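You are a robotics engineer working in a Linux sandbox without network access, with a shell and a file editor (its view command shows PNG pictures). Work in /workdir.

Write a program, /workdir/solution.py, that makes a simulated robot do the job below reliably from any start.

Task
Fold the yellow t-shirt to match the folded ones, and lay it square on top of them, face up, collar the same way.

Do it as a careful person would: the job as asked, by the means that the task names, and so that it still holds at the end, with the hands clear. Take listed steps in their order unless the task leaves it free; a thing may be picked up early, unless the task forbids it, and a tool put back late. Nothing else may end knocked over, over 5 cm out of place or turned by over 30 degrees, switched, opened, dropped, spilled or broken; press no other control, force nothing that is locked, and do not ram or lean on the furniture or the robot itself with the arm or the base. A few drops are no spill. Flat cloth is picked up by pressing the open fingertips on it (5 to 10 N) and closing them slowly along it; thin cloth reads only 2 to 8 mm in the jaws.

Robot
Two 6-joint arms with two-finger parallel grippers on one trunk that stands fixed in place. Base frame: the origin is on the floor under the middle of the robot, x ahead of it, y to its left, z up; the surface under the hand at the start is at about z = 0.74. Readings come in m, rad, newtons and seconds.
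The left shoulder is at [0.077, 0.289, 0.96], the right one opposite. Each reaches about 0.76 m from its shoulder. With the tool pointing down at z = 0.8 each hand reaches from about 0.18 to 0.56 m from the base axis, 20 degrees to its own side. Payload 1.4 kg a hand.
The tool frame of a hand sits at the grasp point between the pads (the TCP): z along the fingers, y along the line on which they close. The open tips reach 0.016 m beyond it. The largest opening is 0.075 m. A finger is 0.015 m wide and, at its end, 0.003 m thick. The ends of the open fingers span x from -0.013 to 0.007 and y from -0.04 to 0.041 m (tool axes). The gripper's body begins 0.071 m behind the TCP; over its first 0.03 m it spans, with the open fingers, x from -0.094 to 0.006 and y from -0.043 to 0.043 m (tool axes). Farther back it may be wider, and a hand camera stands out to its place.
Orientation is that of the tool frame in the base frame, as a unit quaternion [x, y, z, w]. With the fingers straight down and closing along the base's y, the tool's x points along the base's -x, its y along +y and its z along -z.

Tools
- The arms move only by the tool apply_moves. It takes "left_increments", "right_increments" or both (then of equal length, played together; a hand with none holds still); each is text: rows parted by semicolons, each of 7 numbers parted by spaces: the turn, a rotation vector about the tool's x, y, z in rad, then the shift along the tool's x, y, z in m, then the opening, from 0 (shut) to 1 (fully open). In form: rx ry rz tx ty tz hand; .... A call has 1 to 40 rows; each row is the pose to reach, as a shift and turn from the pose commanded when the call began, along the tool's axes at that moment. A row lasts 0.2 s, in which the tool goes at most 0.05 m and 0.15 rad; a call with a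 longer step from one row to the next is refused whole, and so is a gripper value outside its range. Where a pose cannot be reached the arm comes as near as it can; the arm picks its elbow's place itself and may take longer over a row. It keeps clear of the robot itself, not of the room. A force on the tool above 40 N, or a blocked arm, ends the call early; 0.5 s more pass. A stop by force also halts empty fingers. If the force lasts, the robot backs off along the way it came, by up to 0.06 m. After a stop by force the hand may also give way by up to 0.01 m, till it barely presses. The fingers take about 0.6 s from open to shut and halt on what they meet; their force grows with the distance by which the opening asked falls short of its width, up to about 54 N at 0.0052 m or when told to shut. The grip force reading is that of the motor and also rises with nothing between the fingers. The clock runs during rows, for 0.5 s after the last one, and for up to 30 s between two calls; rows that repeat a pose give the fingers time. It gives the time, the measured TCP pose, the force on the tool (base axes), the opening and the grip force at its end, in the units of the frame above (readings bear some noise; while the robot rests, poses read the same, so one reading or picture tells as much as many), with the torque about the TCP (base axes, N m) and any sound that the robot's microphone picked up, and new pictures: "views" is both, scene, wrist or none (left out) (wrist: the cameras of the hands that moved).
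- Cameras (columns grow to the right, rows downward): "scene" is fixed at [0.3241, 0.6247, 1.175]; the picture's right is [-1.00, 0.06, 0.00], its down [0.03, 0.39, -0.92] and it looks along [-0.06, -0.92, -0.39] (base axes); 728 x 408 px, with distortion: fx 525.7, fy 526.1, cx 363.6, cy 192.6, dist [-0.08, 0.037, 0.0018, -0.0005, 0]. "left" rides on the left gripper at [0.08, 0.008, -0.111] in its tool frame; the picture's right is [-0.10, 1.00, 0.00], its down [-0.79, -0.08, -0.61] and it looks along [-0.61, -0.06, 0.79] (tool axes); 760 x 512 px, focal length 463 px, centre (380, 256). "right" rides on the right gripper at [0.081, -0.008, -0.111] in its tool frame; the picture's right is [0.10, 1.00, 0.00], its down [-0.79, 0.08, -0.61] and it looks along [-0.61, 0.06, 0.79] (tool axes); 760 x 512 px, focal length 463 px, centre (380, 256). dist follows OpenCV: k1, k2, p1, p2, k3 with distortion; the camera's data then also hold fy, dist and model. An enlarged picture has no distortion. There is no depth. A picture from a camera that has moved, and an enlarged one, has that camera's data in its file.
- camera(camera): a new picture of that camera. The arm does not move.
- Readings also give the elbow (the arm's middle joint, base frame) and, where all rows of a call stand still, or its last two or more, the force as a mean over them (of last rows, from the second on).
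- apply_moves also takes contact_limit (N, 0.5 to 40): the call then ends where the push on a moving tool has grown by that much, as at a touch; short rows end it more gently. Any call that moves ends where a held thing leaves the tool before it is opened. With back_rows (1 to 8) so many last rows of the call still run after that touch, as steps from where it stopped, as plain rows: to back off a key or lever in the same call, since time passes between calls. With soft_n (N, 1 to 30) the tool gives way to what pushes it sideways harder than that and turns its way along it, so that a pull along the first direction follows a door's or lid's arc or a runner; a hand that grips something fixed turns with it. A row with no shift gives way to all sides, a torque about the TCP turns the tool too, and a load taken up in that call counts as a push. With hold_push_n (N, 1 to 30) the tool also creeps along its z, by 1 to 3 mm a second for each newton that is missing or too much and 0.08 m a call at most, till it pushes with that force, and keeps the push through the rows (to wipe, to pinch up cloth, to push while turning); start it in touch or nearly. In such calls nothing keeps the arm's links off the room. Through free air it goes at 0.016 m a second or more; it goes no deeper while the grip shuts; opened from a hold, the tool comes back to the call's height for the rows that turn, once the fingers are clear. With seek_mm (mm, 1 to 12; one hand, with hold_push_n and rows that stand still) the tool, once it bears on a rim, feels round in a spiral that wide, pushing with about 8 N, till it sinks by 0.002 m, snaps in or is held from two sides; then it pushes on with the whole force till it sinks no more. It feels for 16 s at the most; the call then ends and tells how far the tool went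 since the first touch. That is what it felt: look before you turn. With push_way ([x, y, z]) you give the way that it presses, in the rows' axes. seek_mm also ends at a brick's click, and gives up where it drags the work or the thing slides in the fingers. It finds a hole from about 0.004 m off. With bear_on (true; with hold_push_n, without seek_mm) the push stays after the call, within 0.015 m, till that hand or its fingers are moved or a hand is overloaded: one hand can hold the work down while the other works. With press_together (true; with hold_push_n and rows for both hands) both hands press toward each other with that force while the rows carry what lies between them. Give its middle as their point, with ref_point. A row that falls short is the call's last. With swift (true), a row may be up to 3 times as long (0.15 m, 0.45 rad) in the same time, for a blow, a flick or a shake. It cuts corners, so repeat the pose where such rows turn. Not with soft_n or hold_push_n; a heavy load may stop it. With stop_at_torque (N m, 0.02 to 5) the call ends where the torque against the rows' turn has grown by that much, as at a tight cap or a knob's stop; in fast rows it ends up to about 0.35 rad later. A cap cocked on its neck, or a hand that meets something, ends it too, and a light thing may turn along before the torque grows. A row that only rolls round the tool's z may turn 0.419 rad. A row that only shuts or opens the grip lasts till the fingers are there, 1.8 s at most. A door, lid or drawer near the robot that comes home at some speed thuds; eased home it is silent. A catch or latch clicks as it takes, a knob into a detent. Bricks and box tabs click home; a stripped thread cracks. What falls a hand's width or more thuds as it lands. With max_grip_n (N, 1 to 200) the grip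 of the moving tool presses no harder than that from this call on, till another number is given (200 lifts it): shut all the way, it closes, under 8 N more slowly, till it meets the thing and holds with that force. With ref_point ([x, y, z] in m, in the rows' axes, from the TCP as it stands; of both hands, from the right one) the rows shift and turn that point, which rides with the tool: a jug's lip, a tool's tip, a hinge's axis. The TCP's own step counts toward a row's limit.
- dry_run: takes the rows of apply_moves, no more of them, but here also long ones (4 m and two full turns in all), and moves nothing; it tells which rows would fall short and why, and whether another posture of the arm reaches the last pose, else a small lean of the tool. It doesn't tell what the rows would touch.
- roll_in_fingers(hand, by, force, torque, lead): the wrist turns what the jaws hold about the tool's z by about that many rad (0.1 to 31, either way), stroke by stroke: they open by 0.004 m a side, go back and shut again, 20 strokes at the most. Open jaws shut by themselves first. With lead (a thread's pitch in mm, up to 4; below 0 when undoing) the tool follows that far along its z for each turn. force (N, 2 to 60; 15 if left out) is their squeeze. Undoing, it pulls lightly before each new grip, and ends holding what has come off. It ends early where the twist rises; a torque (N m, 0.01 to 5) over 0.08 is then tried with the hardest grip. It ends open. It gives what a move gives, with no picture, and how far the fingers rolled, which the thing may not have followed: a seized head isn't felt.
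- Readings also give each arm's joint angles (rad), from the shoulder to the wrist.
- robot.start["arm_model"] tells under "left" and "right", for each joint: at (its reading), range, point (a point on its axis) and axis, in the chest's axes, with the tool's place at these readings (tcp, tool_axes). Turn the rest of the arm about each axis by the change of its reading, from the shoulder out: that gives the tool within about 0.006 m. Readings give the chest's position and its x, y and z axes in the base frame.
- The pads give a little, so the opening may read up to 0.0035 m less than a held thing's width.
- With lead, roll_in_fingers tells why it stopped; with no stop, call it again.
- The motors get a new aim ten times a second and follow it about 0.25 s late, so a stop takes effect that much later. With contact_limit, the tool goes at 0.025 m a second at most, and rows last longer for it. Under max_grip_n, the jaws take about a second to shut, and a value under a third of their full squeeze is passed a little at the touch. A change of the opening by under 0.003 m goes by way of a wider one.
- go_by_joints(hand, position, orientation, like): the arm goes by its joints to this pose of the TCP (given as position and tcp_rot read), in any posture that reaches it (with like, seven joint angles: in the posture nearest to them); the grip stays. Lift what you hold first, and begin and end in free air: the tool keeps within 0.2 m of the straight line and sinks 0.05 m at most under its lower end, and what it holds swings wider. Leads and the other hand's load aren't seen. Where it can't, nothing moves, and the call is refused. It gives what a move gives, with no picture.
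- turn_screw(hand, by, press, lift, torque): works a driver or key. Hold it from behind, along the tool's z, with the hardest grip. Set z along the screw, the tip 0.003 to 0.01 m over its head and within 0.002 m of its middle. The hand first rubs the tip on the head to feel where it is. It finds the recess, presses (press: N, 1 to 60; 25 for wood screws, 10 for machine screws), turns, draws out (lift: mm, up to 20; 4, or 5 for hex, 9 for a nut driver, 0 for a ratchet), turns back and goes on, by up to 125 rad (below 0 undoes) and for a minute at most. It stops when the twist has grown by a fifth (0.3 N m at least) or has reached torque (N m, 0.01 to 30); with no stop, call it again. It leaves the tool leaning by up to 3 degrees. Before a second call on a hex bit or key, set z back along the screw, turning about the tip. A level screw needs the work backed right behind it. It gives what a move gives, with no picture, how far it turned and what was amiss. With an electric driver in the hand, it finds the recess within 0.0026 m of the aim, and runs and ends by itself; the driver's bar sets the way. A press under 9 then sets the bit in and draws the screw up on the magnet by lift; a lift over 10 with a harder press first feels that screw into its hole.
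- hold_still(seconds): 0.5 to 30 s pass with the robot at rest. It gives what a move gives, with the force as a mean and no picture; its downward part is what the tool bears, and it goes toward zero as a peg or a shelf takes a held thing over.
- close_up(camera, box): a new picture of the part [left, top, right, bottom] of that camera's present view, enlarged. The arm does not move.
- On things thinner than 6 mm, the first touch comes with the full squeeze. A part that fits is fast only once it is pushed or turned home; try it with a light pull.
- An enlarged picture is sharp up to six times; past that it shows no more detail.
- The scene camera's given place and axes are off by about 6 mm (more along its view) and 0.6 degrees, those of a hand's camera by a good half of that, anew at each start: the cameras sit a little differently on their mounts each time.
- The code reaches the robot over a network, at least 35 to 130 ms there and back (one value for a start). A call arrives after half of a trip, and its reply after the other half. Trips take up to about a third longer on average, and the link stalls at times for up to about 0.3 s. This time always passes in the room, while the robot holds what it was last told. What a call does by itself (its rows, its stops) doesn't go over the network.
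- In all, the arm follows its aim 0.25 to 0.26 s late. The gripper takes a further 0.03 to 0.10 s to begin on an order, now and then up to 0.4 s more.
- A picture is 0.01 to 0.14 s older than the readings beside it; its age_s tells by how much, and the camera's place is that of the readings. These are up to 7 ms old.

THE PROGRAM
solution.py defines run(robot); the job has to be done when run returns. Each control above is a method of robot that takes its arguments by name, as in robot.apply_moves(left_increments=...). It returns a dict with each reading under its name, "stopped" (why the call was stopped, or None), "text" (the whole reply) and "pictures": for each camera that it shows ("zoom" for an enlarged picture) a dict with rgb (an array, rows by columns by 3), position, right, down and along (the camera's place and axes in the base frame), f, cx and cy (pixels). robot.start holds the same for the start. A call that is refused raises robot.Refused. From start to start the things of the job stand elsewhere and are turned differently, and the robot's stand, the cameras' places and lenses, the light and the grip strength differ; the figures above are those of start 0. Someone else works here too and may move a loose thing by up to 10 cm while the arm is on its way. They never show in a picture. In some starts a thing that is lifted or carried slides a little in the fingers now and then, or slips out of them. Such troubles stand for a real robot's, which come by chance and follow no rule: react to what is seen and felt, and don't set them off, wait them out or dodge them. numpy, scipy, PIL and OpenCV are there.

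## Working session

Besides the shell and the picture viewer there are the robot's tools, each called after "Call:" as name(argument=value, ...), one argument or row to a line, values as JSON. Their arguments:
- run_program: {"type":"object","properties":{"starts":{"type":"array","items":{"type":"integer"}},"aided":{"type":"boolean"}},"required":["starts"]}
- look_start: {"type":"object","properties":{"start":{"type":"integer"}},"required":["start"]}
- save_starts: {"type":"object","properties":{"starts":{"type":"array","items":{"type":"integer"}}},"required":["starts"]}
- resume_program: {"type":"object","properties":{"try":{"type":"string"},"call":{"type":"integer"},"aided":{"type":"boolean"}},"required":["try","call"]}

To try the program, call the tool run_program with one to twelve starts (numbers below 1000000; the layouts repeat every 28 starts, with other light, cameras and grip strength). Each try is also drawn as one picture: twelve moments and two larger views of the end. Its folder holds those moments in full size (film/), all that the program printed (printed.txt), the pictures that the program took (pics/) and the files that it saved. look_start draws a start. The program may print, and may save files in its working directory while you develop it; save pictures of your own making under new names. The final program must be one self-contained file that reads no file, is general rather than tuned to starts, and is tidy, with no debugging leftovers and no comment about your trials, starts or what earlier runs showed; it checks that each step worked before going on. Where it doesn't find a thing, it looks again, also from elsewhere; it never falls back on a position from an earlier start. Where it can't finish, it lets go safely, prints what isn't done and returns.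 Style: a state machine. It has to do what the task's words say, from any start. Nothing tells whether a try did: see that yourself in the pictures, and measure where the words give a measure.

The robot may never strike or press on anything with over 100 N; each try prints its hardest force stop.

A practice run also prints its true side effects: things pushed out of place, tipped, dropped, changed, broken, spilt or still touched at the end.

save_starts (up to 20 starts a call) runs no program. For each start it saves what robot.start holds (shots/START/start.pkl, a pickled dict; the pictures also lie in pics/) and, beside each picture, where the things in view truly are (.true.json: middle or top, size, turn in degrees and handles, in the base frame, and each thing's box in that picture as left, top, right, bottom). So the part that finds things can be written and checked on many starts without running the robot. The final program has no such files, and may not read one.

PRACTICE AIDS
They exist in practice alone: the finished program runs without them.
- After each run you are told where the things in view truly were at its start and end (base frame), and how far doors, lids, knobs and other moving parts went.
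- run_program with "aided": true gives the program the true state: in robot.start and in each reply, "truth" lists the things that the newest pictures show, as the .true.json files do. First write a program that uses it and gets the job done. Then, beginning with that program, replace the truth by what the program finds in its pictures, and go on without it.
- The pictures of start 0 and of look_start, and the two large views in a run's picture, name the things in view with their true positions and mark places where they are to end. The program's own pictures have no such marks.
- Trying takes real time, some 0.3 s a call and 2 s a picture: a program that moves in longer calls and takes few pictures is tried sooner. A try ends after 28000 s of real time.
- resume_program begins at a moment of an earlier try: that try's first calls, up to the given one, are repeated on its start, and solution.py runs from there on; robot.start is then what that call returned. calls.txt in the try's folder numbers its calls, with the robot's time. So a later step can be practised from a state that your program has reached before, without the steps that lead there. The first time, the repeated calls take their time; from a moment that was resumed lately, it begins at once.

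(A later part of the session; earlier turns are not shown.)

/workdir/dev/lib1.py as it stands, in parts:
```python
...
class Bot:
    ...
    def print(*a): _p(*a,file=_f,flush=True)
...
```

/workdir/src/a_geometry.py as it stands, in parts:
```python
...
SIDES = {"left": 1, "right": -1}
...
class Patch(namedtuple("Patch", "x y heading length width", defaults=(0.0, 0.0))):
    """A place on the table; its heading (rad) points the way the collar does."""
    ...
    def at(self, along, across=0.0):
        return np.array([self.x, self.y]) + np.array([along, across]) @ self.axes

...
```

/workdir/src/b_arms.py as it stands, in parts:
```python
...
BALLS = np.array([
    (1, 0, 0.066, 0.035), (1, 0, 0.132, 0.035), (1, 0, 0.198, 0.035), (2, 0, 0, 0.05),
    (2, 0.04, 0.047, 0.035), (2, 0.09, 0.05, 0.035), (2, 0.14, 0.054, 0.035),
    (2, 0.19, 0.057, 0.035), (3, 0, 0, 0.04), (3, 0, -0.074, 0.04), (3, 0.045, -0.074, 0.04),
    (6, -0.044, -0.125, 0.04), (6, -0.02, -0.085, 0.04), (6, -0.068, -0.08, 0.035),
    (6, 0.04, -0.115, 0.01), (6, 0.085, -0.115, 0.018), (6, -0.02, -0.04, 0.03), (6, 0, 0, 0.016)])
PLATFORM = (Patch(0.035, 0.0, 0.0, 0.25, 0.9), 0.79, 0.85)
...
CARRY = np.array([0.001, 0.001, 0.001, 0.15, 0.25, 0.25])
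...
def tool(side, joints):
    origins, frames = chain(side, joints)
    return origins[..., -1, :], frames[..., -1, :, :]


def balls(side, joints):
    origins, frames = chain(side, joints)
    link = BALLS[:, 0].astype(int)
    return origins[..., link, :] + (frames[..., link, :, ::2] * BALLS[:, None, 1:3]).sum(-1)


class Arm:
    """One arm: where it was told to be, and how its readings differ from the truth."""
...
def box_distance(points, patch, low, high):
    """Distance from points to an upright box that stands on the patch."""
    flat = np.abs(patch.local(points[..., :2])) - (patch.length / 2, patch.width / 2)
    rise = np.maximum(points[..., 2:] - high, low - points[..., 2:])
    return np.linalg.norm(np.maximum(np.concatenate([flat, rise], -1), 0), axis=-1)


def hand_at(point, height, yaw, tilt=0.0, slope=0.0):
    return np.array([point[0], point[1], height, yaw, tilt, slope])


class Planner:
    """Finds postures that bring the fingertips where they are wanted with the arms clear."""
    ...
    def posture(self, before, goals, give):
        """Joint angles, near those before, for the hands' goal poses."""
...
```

View /workdir/dev/m.png

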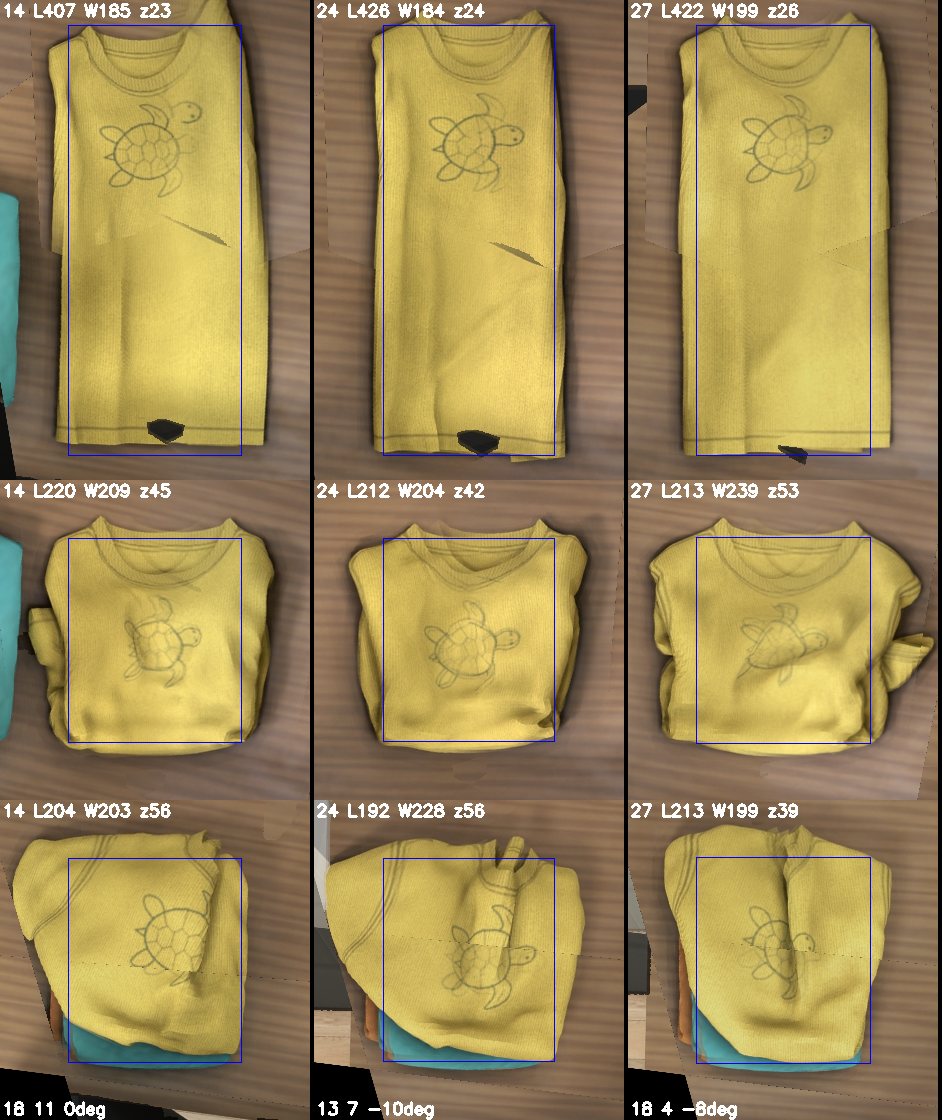

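```bash
cd /workdir; cat src/a_geometry.py src/b_arms.py > solution.py; cat >> solution.py <<'E'
import pickle,time,os,re
def run(robot):
    S=int(re.search(r'start(\d+)',os.getcwd()).group(1)); rng=np.random.default_rng(S)
    arms={n:Arm(n,robot.start) for n in SIDES}; pl=Planner(arms); crowd=pl.crowding
    start={n:a.aim for n,a in arms.items()}; out=[]
    def row(n,q):
        o,a=tool(SIDES[n],start[n]); p,f=tool(SIDES[n],q)
        return ' '.join('%.5f'%v for v in (*Rotation.from_matrix(a.T@f).as_rotvec(),*((p-o)@a),1))
    pl.crowding=lambda j: np.zeros((len(j['left']),1))
    t0=time.time()
    while time.time()-t0<150:
        if S%2==0:
            n='right' if S%4==0 else 'left'; sd=SIDES[n]
            g={n:hand_at((rng.uniform(0.16,0.3),sd*rng.uniform(-0.15,0.52)),rng.uniform(0.72,0.84),rng.choice([0,0,-sd*1.57,sd*1.0])+rng.normal()*0.3,rng.uniform(-0.6,0.7),rng.normal()*0.25)}
            other={'left':'right','right':'left'}[n]
            g[other]=hand_at((0.35,-sd*0.45),0.97,0)
        else:
            c=np.array([rng.uniform(0.3,0.5),rng.uniform(-0.1,0.2)]); z=rng.uniform(0.75,1.05)
            if rng.random()<0.6:
                h=rng.normal()*0.2; w=rng.uniform(0.035,0.08); p=Patch(*c,h)
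                g={n:hand_at(p.at(0,s*w),z,h-s*1.57+rng.normal()*0.15,rng.uniform(0.2,0.8),rng.normal()*0.15) for n,s in SIDES.items()}
            else:
                p=Patch(rng.uniform(0.22,0.3),rng.uniform(0.08,0.25),rng.normal()*0.1); l=rng.uniform(0.14,0.37)
                g={'left':hand_at(p.at(l),z,rng.normal()*0.2,rng.uniform(0.1,0.7),rng.normal()*0.2),'right':hand_at(p.at(0),z,rng.normal()*0.2,rng.uniform(-0.4,0.2),rng.normal()*0.2)}
        q=pl.posture(start,g,CARRY); q=pl.posture(q,g,CARRY)
        B={n:balls(SIDES[n],q[n]) for n in SIDES}; r=BALLS[:,3]
        cp=min((box_distance(B[n],*PLATFORM)-r)[4:].min() for n in SIDES)
        ca=(np.linalg.norm(B['left'][:,None]-B['right'][None],axis=-1)-r-r[:,None]).min()
        if S%2==0 and not(-0.015<cp<0.06 and ca>0.1): continue
        if S%2==1 and not(-0.005<ca<0.06 and cp>0.06): continue
        try: R=robot.dry_run(**{n+'_increments':row(n,q[n]) for n in SIDES})
        except robot.Refused as e: print(e); continue
        out.append((q,cp,ca,R['text']))
    pickle.dump(out,open('probe.pkl','wb')); print(len(out),out[0][1:],list(R))
E
```

```text
(no output)
```

Call:
run_program(
  starts=[0,1,2,3,4,6],
  aided=true,
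)

```text
start 0: the program ran to its end; ended at 52 s after 242 calls; force stops 0; side effects: none; picture: runs/009_start0/film.png
truly, at the start (base frame, m): yellow t-shirt middle [0.452, -0.015, 0.742]; folded teal t-shirt middle [0.319, 0.391, 0.771], turned -85.0 degrees; folded orange t-shirt middle [0.331, 0.399, 0.75], turned -88.0 degrees
truly, at the end (base frame, m): yellow t-shirt middle [0.452, -0.015, 0.742]; folded teal t-shirt middle [0.319, 0.391, 0.771], turned -85.0 degrees; folded orange t-shirt middle [0.331, 0.399, 0.75], turned -88.0 degrees
242 (np.float64(0.005517106186382285), np.float64(0.5654796187964801), 'every row is in reach') ['stopped', 'text', 'every row is in reach', 'truth', 'pictures']

start 1: the program ran to its end; ended at 54 s after 233 calls; force stops 0; side effects: none; picture: runs/009_start1/film.png
truly, at the start (base frame, m): yellow t-shirt middle [0.421, 0.025, 0.742]; folded teal t-shirt middle [0.306, 0.423, 0.771], turned -92.0 degrees; folded orange t-shirt middle [0.316, 0.424, 0.75], turned -95.0 degrees
truly, at the end (base frame, m): yellow t-shirt middle [0.421, 0.025, 0.742]; folded teal t-shirt middle [0.306, 0.423, 0.771], turned -92.0 degrees; folded orange t-shirt middle [0.316, 0.424, 0.75], turned -95.0 degrees
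233 (np.float64(0.06587873830878394), np.float64(0.009374111599906493), 'every row is in reach') ['stopped', 'text', 'every row is in reach', 'truth', 'pictures']

start 2: the program ran to its end; ended at 49 s after 248 calls; force stops 0; side effects: none; picture: runs/009_start2/film.png
truly, at the start (base frame, m): yellow t-shirt middle [0.421, 0.02, 0.742]; folded teal t-shirt middle [0.369, 0.408, 0.771], turned -74.0 degrees; folded orange t-shirt middle [0.378, 0.419, 0.75], turned -76.0 degrees
truly, at the end (base frame, m): yellow t-shirt middle [0.421, 0.02, 0.742]; folded teal t-shirt middle [0.369, 0.408, 0.771], turned -74.0 degrees; folded orange t-shirt middle [0.378, 0.419, 0.75], turned -76.0 degrees
248 (np.float64(0.013942141618019196), np.float64(0.26098044766102607), "left hand would fall short: row 1 (row 1: the arm would meet the robot's body; short by 0.014 m and 0.035 rad; no clear posture reaches the last pose from here)") ['stopped', 'text', 'left hand would fall short', 'truth', 'pictures']

start 3: the program ran to its end; ended at 57 s after 239 calls; force stops 0; side effects: none; picture: runs/009_start3/film.png
truly, at the start (base frame, m): yellow t-shirt middle [0.428, 0.002, 0.742]; folded teal t-shirt middle [0.454, 0.387, 0.771], turned -79.0 degrees; folded orange t-shirt middle [0.464, 0.399, 0.75], turned -81.0 degrees
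truly, at the end (base frame, m): yellow t-shirt middle [0.428, 0.002, 0.742]; folded teal t-shirt middle [0.454, 0.387, 0.771], turned -79.0 degrees; folded orange t-shirt middle [0.464, 0.399, 0.75], turned -81.0 degrees
239 (np.float64(0.13998654516330505), np.float64(0.004815560435613535), 'left hand would fall short: row 1 (row 1: the arm would meet the other arm; short by 0.013 m and 0.087 rad; another posture of the arm reaches the last pose)\nright hand would fall short: row 1 (row 1: the arm would meet the other arm; short by 0.045 m and 0.052 rad; no clear posture reaches the last pose from here; it does with the tool turned by [0.192, 0.14, 0.087] rad about the base axes)') ['stopped', 'text', 'every row is in reach', 'truth', 'pictures']

start 4: the program ran to its end; ended at 42 s after 261 calls; force stops 0; side effects: none; picture: runs/009_start4/film.png
truly, at the start (base frame, m): yellow t-shirt middle [0.46, -0.121, 0.742]; folded teal t-shirt middle [0.454, 0.327, 0.771], turned -87.0 degrees; folded orange t-shirt middle [0.464, 0.332, 0.75], turned -90.0 degrees
truly, at the end (base frame, m): yellow t-shirt middle [0.46, -0.121, 0.742]; folded teal t-shirt middle [0.454, 0.327, 0.771], turned -87.0 degrees; folded orange t-shirt middle [0.464, 0.332, 0.75], turned -90.0 degrees
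261 (np.float64(0.006609607733854203), np.float64(0.5661238849477551), 'every row is in reach') ['stopped', 'text', 'right hand would fall short', 'truth', 'pictures']

start 6: the program ran to its end; ended at 45 s after 258 calls; force stops 0; side effects: none; picture: runs/009_start6/film.png
truly, at the start (base frame, m): yellow t-shirt middle [0.431, 0.004, 0.742]; folded teal t-shirt middle [0.404, 0.421, 0.771], turned -95.0 degrees; folded orange t-shirt middle [0.414, 0.42, 0.75], turned -97.0 degrees
truly, at the end (base frame, m): yellow t-shirt middle [0.431, 0.004, 0.742]; folded teal t-shirt middle [0.404, 0.421, 0.771], turned -95.0 degrees; folded orange t-shirt middle [0.414, 0.42, 0.75], turned -97.0 degrees
258 (np.float64(0.009245914787056435), np.float64(0.30500962066668985), "left hand would fall short: row 1 (row 1: the arm would meet the robot's body; short by 0.03 m and 0.227 rad; no clear posture reaches the last pose from here; it does with the tool turned by [0.192, 0.489, -0.07] rad about the base axes)") ['stopped', 'text', 'every row is in reach', 'truth', 'pictures']
```

```bash
cd /workdir; ls; ls src dev runs; cat src/a_geometry.py; cat src/b_arms.py
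```

```text
__pycache__
dev
pics
runs
shots
solution.py
src
start0
dev:
build.sh
e1.py
e2.py
e3.py
e4.py
fake.py
fake2.py
geo.py
hooks.py
kin.py
lib0.py
lib1.py
m.png
mont.py
ov.py
ov0.png
ov1.png
ov2.png
ov3.png
ov4.png
ov5.png
t1.py
t2.py
t3.py
t4.py
t5.py
t6.py
truth.pkl
tv.py

runs:
002_start1
004_start0
005_start0
005_start27
005_start9
006_start0
006_start112
006_start140
006_start28
006_start56
006_start84
007_start0
007_start112
007_start140
007_start168
007_start196
007_start28
007_start56
007_start84
008_start0
008_start1
008_start10
008_start14
008_start16
008_start2
008_start24
008_start27
008_start3
008_start4
008_start7
008_start9
009_start0
009_start1
009_start2
009_start3
009_start4
009_start6

src:
a_geometry.py
b_arms.py
c_vision.py
d_motion.py
e_job.py
"""Fold the yellow t-shirt and lay it on the stack of folded ones.

The hand cameras find the shirt and calibrate both arms on its outline. Both
hands fold its sides under and then halve it; the left hand lays the packet on
the stack. The cloth is measured after every step, and what is seen decides the
next state.
"""
from collections import namedtuple

import cv2
import numpy as np
from scipy.optimize import least_squares
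from scipy.spatial.transform import Rotation

TABLE = 0.74
STACK_TOP = TABLE + 0.042
SIDES = {"left": 1, "right": -1}

# The flat shirt's outline: metres from the middle of its hem, along and across it.
HALF_SHIRT = np.array([(0, 0.1665), (0.263, 0.1665), (0.2485, 0.2042), (0.341, 0.2626),
                       (0.395, 0.168), (0.436, 0.066), (0.445, 0.052), (0.4325, 0.024)])
SHIRT = np.vstack([HALF_SHIRT, HALF_SHIRT[::-1] * (1, -1)])


class Mishap(Exception):
    """A step did not go as it should."""


# ---------------------------------------------------------------- geometry

class Patch(namedtuple("Patch", "x y heading length width", defaults=(0.0, 0.0))):
    """A place on the table; its heading (rad) points the way the collar does."""

    @property
    def axes(self):
        c, s = np.cos(self.heading), np.sin(self.heading)
        return np.array([[c, s], [-s, c]])

    def at(self, along, across=0.0):
        return np.array([self.x, self.y]) + np.array([along, across]) @ self.axes

    def local(self, points):
        return (np.asarray(points) - (self.x, self.y)) @ self.axes.T

    def outline(self):
        return np.array([(-1, 1), (1, 1), (1, -1), (-1, -1)]) * (self.length / 2, self.width / 2)


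def outline_distance(points, polygon):
    """Signed distance from each point to the polygon's edge."""
    edges = np.roll(polygon, -1, axis=0) - polygon
    offsets = points[..., None, :] - polygon
    share = np.clip((offsets * edges).sum(-1) / (edges ** 2).sum(-1), 0, 1)
    gaps = np.linalg.norm(offsets - share[..., None] * edges, axis=-1)
    signs = np.sign(offsets[..., 1] * edges[:, 0] - offsets[..., 0] * edges[:, 1])
    return np.take_along_axis(gaps * signs, gaps.argmin(-1)[..., None], -1)[..., 0]


def wrap(angle):
    return (angle + np.pi) % (2 * np.pi) - np.pi


def turn(axis, angle):
    """Rotation matrices about the x (0), y (1) or z (2) axis."""
    i, j = (axis + 1) % 3, (axis + 2) % 3
    matrix = np.zeros(np.shape(angle) + (3, 3))
    matrix[..., axis, axis] = 1
    matrix[..., i, i] = matrix[..., j, j] = np.cos(angle)
    matrix[..., j, i] = np.sin(angle)
    matrix[..., i, j] = -np.sin(angle)
    return matrix


def minimise(residuals, guess, **options):
    """Least squares for a function that takes many trial vectors at once."""
    nudges = 1e-5 * np.eye(len(guess))

    def jacobian(x):
        values = residuals(np.vstack([x, x + nudges]))
        return (values[1:] - values[0]).T / 1e-5

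    return least_squares(lambda x: residuals(x[None])[0], guess, jacobian, **options)


# ---------------------------------------------------------------- arm model

JOINT_LOW = np.array([-2.45, -1.42, 0.60, -1.42, 0.35, -1.95])
JOINT_HIGH = np.array([2.45, 1.95, 2.90, 1.42, 2.80, 1.95])
STIFFNESS = np.array([80.0, 80.0, 80.0, 10.0, 10.0, 10.0])
FINGERTIPS = np.array([-0.003, 0, 0.016])
FULL_OPENING = 0.075

# Balls that cover an arm: frame of the chain, x and z in that frame, radius.
BALLS = np.array([
    (1, 0, 0.066, 0.035), (1, 0, 0.132, 0.035), (1, 0, 0.198, 0.035), (2, 0, 0, 0.05),
    (2, 0.04, 0.047, 0.035), (2, 0.09, 0.05, 0.035), (2, 0.14, 0.054, 0.035),
    (2, 0.19, 0.057, 0.035), (3, 0, 0, 0.04), (3, 0, -0.074, 0.04), (3, 0.045, -0.074, 0.04),
    (6, -0.044, -0.125, 0.04), (6, -0.02, -0.085, 0.04), (6, -0.068, -0.08, 0.035),
    (6, 0.04, -0.115, 0.01), (6, 0.085, -0.115, 0.018), (6, -0.02, -0.04, 0.03), (6, 0, 0, 0.016)])
PLATFORM = (Patch(0.035, 0.0, 0.0, 0.25, 0.9), 0.79, 0.85)

# A hand's pose is its fingertips' x, y, z, its yaw (0: the jaws close along y), its tilt
# about the closing line, and that line's slope. These say how much each may give.
TRAVEL = np.array([0.006, 0.006, 0.004, 0.15, 0.25, 0.25])
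CARRY = np.array([0.001, 0.001, 0.001, 0.15, 0.25, 0.25])
PINCH = np.array([0.001, 0.001, 0.001, 0.15, 0.25, 0.01])


def chain(side, joints):
    """Origins and axes of the six joints' frames and, last, of the tool."""
    links = (((0.06, 0.3 * side, 0.96), 2, -side, 0), ((0.02, 0, 0), 1, 1, 0),
             ((0, 0, 0.264), 1, 1, np.pi / 2), ((0.245, 0, 0.06), 1, 1, np.pi / 2),
             ((0, 0, -0.074), 0, side, np.pi / 2), ((0, 0, 0), 2, side, 0))
    origin = np.zeros(joints.shape[:-1] + (3,))
    axes, origins, frames = np.eye(3), [], []
    for index, (shift, axis, sign, zero) in enumerate(links):
        origin = origin + axes @ shift
        axes = axes @ turn(axis, sign * (joints[..., index] - zero))
        origins.append(origin)
        frames.append(axes)
    frames.append(axes * (-1, 1, -1))
    origins.append(origin + frames[-1] @ (0.044, 0, 0.1663))
    return np.stack(origins, -2), np.stack(frames, -3)


def tool(side, joints):
    origins, frames = chain(side, joints)
    return origins[..., -1, :], frames[..., -1, :, :]


def balls(side, joints):
    origins, frames = chain(side, joints)
    link = BALLS[:, 0].astype(int)
    return origins[..., link, :] + (frames[..., link, :, ::2] * BALLS[:, None, 1:3]).sum(-1)


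class Arm:
    """One arm: where it was told to be, and how its readings differ from the truth."""

    def __init__(self, name, readings):
        self.name, self.side = name, SIDES[name]
        self.errors = np.zeros(12)
        self.aim = self.joints(readings)
        self.opening = FULL_OPENING

    def joints(self, readings):
        return np.array(readings[self.name + "_joint angles"])[[0, 1, 3, 4, 5, 6]]

    def pose(self, joints):
        point, axes = tool(self.side, joints + self.errors[:6])
        angles = (np.arctan2(-axes[..., 0, 1], axes[..., 1, 1]),
                  np.arctan2(-axes[..., 2, 0], -axes[..., 2, 2]), np.arcsin(axes[..., 2, 1]))
        return np.concatenate([point + axes @ FINGERTIPS, np.stack(angles, -1)], -1)

    def lean(self, joints, force):
        """The change of aim that makes the soft joints press down with this force."""
        heights = self.pose(np.vstack([joints, joints + 1e-5 * np.eye(6)]))[:, 2]
        return -force * (heights[1:] - heights[0]) / 1e-5 / STIFFNESS


def box_distance(points, patch, low, high):
    """Distance from points to an upright box that stands on the patch."""
    flat = np.abs(patch.local(points[..., :2])) - (patch.length / 2, patch.width / 2)
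    rise = np.maximum(points[..., 2:] - high, low - points[..., 2:])
    return np.linalg.norm(np.maximum(np.concatenate([flat, rise], -1), 0), axis=-1)


def hand_at(point, height, yaw, tilt=0.0, slope=0.0):
    return np.array([point[0], point[1], height, yaw, tilt, slope])


class Planner:
    """Finds postures that bring the fingertips where they are wanted with the arms clear."""

    def __init__(self, arms):
        self.arms = arms
        self.stack = None

    def crowding(self, joints):
        """By how much the arms come too near each other, the platform, table and stack (m)."""
        radius = BALLS[:, 3]
        left, right = (balls(side, joints[name]) for name, side in SIDES.items())
        apart = np.linalg.norm(left[..., None, :] - right[..., None, :, :], axis=-1)
        lacks = [0.05 + radius - (apart - radius).min(-1)]
        for arm, read in zip(self.arms.values(), (left, right)):
            true = balls(arm.side, joints[arm.name] + arm.errors[:6])
            lacks.append((0.018 + radius - box_distance(read, *PLATFORM))[..., 4:])
            lacks.append((TABLE + 0.02 + radius - true[..., 2])[..., :-2])
            if self.stack:
                room = box_distance(true, self.stack, TABLE, STACK_TOP)
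                lacks.append((0.02 + radius - room)[..., :-2])
        return np.maximum(np.concatenate(lacks, -1), 0)

    def posture(self, before, goals, give):
        """Joint angles, near those before, for the hands' goal poses."""
        names = list(goals)

        def residuals(trials):
            joints = {name: np.tile(angles, (len(trials), 1)) for name, angles in before.items()}
            joints.update(zip(names, np.split(trials, len(names), axis=1)))
            terms = [self.crowding(joints) / 0.002]
            for name in names:
                error = self.arms[name].pose(joints[name]) - goals[name]
                error[:, 3] = wrap(error[:, 3])
                terms += [error / give, (joints[name] - before[name]) / 0.6]
            return np.concatenate(terms, axis=1)

        low, high = np.tile(JOINT_LOW, len(names)), np.tile(JOINT_HIGH, len(names))
        guess = np.clip(np.concatenate([before[name] for name in names]), low + 1e-4, high - 1e-4)
        best = minimise(residuals, guess, bounds=(low, high), ftol=1e-3, max_nfev=30).x
        return {**before, **dict(zip(names, np.split(best, len(names))))}

    def path(self, start, waypoints, give, stride):
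        """Postures along straight lines through the waypoints, each {hand: pose}."""
        postures = [start]
        last = {name: self.arms[name].pose(start[name]) for name in waypoints[0]}
        limit = np.array([stride] * 3 + [0.12] * 3)
        for goals in waypoints:
            span = max(np.linalg.norm((goals[name] - last[name]) / limit) for name in goals)
            for share in np.linspace(0, 1, int(span) + 2)[1:]:
                between = {name: last[name] + share * (goals[name] - last[name]) for name in goals}
                postures.append(self.posture(postures[-1], between, give))
            last = goals
        return postures[1:]
```

```bash
cd /workdir; cat src/c_vision.py; cat src/d_motion.py
```

```text
# ---------------------------------------------------------------- vision

HIDDEN, BARE, YELLOW, TEAL = range(4)
CELL = 0.002
GRID = np.stack(np.meshgrid(np.arange(0.08, 0.86, CELL), np.arange(-0.5, 0.7, CELL),
                            indexing="ij"), -1)
# Spread of an arm's errors: six joint offsets, then its camera's shift and turn.
ERROR_SPREAD = np.array([0.015, 0.025, 0.035, 0.045, 0.04, 0.04] + [0.003] * 3 + [0.007] * 3)


def grow(mask, size):
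    return cv2.dilate(mask.astype(np.uint8), np.ones((size, size), np.uint8)) > 0


def shrink(mask, size):
    return ~grow(~mask, size)


def sort_colours(rgb):
    """Label each pixel; the grey fingers serve as the white balance."""
    image = cv2.GaussianBlur(rgb.astype(np.float32), (3, 3), 0) + 2
    red, green = np.log(image[..., 0] / image[..., 1]), np.log(image[..., 1] / image[..., 2])
    fingers = (np.abs(red) < 0.18) & (np.abs(green) < 0.18) & (image.max(-1) < 140)
    fingers[:len(fingers) // 2] = False
    if fingers.any():
        red, green = red - np.median(red[fingers]), green - np.median(green[fingers])
    labels = np.full(red.shape, BARE, np.uint8)
    for label, mask in ((TEAL, red < -0.22), (YELLOW, (green > 0.52) & (red < 0.28))):
        labels[shrink(grow(grow(shrink(mask, 3), 3), 9), 9)] = label
    labels[grow(shrink((np.abs(red) < 0.12) & (np.abs(green) < 0.16), 5), 13)] = HIDDEN
    return labels


class View:
    """One picture of a hand's camera, with the posture that it was taken in."""

    def __init__(self, arm, readings, picture):
        self.arm, self.joints = arm, arm.joints(readings)
        self.labels = sort_colours(picture["rgb"])
        self.focal, self.centre = picture["f"], np.array([picture["cx"], picture["cy"]]) - 0.5
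        point, axes = tool(arm.side, self.joints)
        self.place = axes.T @ (np.array(picture["position"]) - point)
        self.axes = axes.T @ np.array([picture["right"], picture["down"], picture["along"]]).T

    def camera(self, errors):
        """The camera's true place and axes, given the arm's errors."""
        point, axes = tool(self.arm.side, self.joints + errors[..., :6])
        place = point + (axes @ (self.place + errors[..., 6:9])[..., None])[..., 0]
        return place, axes @ Rotation.from_rotvec(errors[..., 9:]).as_matrix() @ self.axes

    def edge_rays(self, colour, count=120):
        """Rays through the border between this colour and the bare table."""
        border = (self.labels == colour) & grow(self.labels == BARE, 3)
        pixels = np.argwhere(border)[:, ::-1]
        pixels = pixels[np.random.default_rng(0).permutation(len(pixels))[:count]]
        return np.column_stack([(pixels - self.centre) / self.focal, np.ones(len(pixels))])

    def from_above(self, height):
        """The labels of the grid's cells at this height; glancing sights count as hidden."""
        place, axes = self.camera(self.arm.errors)
        seen = (GRID - place[:2]) @ axes[:2] + (height - place[2]) * axes[2]
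        pixels = seen[..., :2] / np.maximum(seen[..., 2:], 1e-3) * self.focal + self.centre
        pixels[np.linalg.norm(GRID - place[:2], axis=-1) > 1.3 * (place[2] - height)] = -5
        pixels = np.clip(pixels, -5, 5000).astype(np.float32)
        return cv2.remap(self.labels, pixels[..., 0], pixels[..., 1], cv2.INTER_NEAREST,
                         borderValue=HIDDEN)


class Footprint:
    """What several views agree on as the ground plan of a coloured thing."""

    def __init__(self, views, colour, height, cover=HIDDEN):
        plans = np.array([view.from_above(height) for view in views])
        free = ~np.isin(plans, (colour, cover, HIDDEN)).all(0)
        found = grow(shrink((plans == colour).any(0) & ~free, 3), 3)
        contours = cv2.findContours(found.astype(np.uint8), cv2.RETR_EXTERNAL,
                                    cv2.CHAIN_APPROX_NONE)[0]
        if not contours:
            raise Mishap("nothing of that colour is in view")
        contour = max(contours, key=cv2.contourArea)
        self.mask = cv2.fillPoly(np.zeros(found.shape, np.uint8), [contour], 1) > 0
        self.height, self.area = height, self.mask.sum() * CELL ** 2
        rows, columns = contour[:, 0, ::-1].T
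        real = grow(free, 5)[rows, columns]
        self.edge, self.whole = GRID[rows, columns][real], real.mean()
        self.middle = GRID[self.mask].mean(0)

    def fit(self, guess, outline, spread=0.004):
        """The patch whose outline lies best on the edge, and the usual gap that is left."""
        def gaps(numbers):
            patch = Patch(*numbers, *guess[len(numbers):])
            return outline_distance(patch.local(self.edge), outline(patch))

        numbers = np.array(guess if outline is Patch.outline else guess[:3])
        for scale in (0.02, spread):
            numbers = least_squares(gaps, numbers, loss="soft_l1", f_scale=scale, x_scale=0.01).x
        return Patch(*numbers, *guess[len(numbers):]), np.percentile(np.abs(gaps(numbers)), 80)

    def rectangle(self, heading):
        """The rectangle that lies best on the edge, headed about this way."""
        spans = Patch(*self.middle, heading).local(GRID[self.mask]).std(0) * 12 ** 0.5
        return self.fit(Patch(*self.middle, heading, *spans), Patch.outline)


def calibrate(arms, views, shirt):
    """Fit both arms' errors and the flat shirt's place to its outline in all views."""
    sights = [(view, view.edge_rays(YELLOW)) for view in views]
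    sights = [(view, rays) for view, rays in sights if len(rays) > 20]
    slots = {"left": slice(3, 15), "right": slice(15, 27)}

    def misses(trials):
        """Pixels by which the outline misses the edges of each view."""
        result = []
        for view, rays in sights:
            place, axes = view.camera(trials[:, slots[view.arm.name]])
            ways = rays @ axes.transpose(0, 2, 1)
            depth = (TABLE + 0.003 - place[:, 2:]) / np.minimum(ways[..., 2], -0.1)
            points = place[:, None, :2] + ways[..., :2] * depth[..., None] - trials[:, None, :2]
            points = points @ turn(2, trials[:, 2])[:, :2, :2]
            result.append(outline_distance(points, SHIRT) / depth * view.focal)
        return np.concatenate(result, axis=1)

    def residuals(trials, scale):
        miss = misses(trials) / scale
        softened = np.sign(miss) * np.sqrt(np.log1p(miss ** 2))
        return np.concatenate([0.3 * softened, trials[:, 3:] / np.tile(ERROR_SPREAD, 2)], axis=1)

    if {view.arm.name for view, _ in sights} != set(arms):
        raise Mishap("a hand's camera does not see the shirt")
    numbers = np.concatenate([shirt[:3], np.zeros(24)])
    for scale in (40, 12, 4):
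        numbers = minimise(lambda trials: residuals(trials, scale), numbers, x_scale=0.01,
                           ftol=1e-4, max_nfev=25).x
    if np.percentile(np.abs(misses(numbers[None])), 80) > 8:
        raise Mishap("the shirt's outline does not fit")
    for name, arm in arms.items():
        arm.errors = numbers[slots[name]]
    return Patch(*numbers[:3])


# ---------------------------------------------------------------- motion

PRESS = 7.0
LEAST_HOLD = 0.0015


class Hands:
    """Moves both arms, and keeps track of what they were told."""

    def __init__(self, robot):
        self.robot, self.readings = robot, robot.start
        self.arms = {name: Arm(name, robot.start) for name in SIDES}
        self.planner = Planner(self.arms)

    def aims(self):
        return {name: arm.aim for name, arm in self.arms.items()}

    def pose(self, name):
        arm = self.arms[name]
        return arm.pose(arm.joints(self.readings))

    def lags(self):
        """How far friction holds each joint short of its aim."""
        return {name: arm.aim - arm.joints(self.readings) for name, arm in self.arms.items()}

    def views(self):
        return [View(arm, self.readings, self.readings["pictures"][name])
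                for name, arm in self.arms.items() if name in self.readings["pictures"]]

    def play(self, names, steps, **options):
        """Run steps of (posture, opening), cut into rows and calls of an allowed size."""
        rows, before = [], self.aims()
        for posture, opening in steps:
            count = 1 + int(max(self.row_size(name, before, posture) for name in names))
            for share in np.linspace(0, 1, count + 1)[1:]:
                rows.append(({name: before[name] + share * (posture[name] - before[name])
                              for name in names}, opening))
            before = posture
        for first in range(0, len(rows), 40):
            self.call(names, rows[first:first + 40], options if first + 40 >= len(rows) else {})

    def row_size(self, name, before, after):
        (p0, axes0), (p1, axes1) = (tool(SIDES[name], posture[name]) for posture in (before, after))
        return max(np.linalg.norm(p1 - p0) / 0.047,
                   Rotation.from_matrix(axes0.T @ axes1).magnitude() / 0.14)

    def call(self, names, rows, options):
        texts = {}
        for name in names:
            origin, axes = tool(SIDES[name], self.arms[name].aim)
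            points, frames = tool(SIDES[name], np.array([posture[name] for posture, _ in rows]))
            table = np.column_stack([Rotation.from_matrix(axes.T @ frames).as_rotvec(),
                                     (points - origin) @ axes,
                                     [opening / FULL_OPENING for _, opening in rows]])
            texts[name + "_increments"] = "; ".join(" ".join(f"{value:.5f}" for value in row)
                                                    for row in table)
        self.readings = self.robot.apply_moves(**texts, **options)
        trouble = self.readings["stopped"]
        if not trouble and "out of reach" in self.readings["text"]:
            trouble = "a pose was out of reach"
        for name in names:
            arm = self.arms[name]
            arm.aim = arm.joints(self.readings) if trouble else rows[-1][0][name]
        if trouble:
            raise Mishap(trouble)

    def travel(self, waypoints, opening=FULL_OPENING, look=False):
        """Move the empty hands through free air; with look, return their views."""
        path = self.planner.path(self.aims(), waypoints, TRAVEL, 0.04)
        steps = [(posture, opening) for posture in path + path[-1:] * 2]
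        self.play(list(waypoints[0]), steps, views="wrist" if look else "none")
        return self.views() if look else []

    def pinch(self, goals, opening, thickness):
        """Press the open fingertips on the cloth at the goals and close them along it."""
        names = list(goals)
        down = self.planner.path(self.aims(), [raised(goals, thickness + 0.015)], PINCH, 0.025)
        self.play(names, [(posture, opening) for posture in down])
        lags = self.lags()
        down = self.planner.path(self.aims(), [goals], PINCH, 0.012)

        def pressing(posture, force):
            return {name: posture[name] + lags[name] + self.arms[name].lean(posture[name], force)
                    for name in names}

        steps = [(pressing(posture, 0), opening) for posture in down]
        steps += [(pressing(down[-1], share * PRESS), opening) for share in (0.5, 1, 1)]
        steps += [(pressing(down[-1], PRESS + 0.2 * row), opening * max(0, 1 - row / 4))
                  for row in range(1, 6)]
        self.play(names, steps)
        self.check_hold(names)
        return down[-1]

    def check_hold(self, names):
        for name in names:
            if self.readings[name + "_gripper_width"] < LEAST_HOLD:
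                raise Mishap(f"the {name} hand holds no cloth")

    def carry(self, start, waypoints):
        """Move the pinched cloth through the waypoints."""
        names = list(waypoints[0])
        path = self.planner.path(start, waypoints, CARRY, 0.03)
        self.play(names, [(posture, 0) for posture in [start] + path])
        self.check_hold(names)

    def let_go(self, names, opening):
        """Make up for the joints' lag, open the fingers and rise."""
        lags, here = self.lags(), self.aims()
        exact = {name: here[name] + lags[name] for name in names}
        goals = raised({name: self.arms[name].pose(here[name]) for name in names}, 0.09)
        steps = [(exact, 0), (exact, 0), (exact, opening)]
        steps += [(posture, opening) for posture in self.planner.path(here, [goals], CARRY, 0.03)]
        self.play(names, steps)


def raised(goals, height):
    return {name: pose + (0, 0, height, 0, 0, 0) for name, pose in goals.items()}
```

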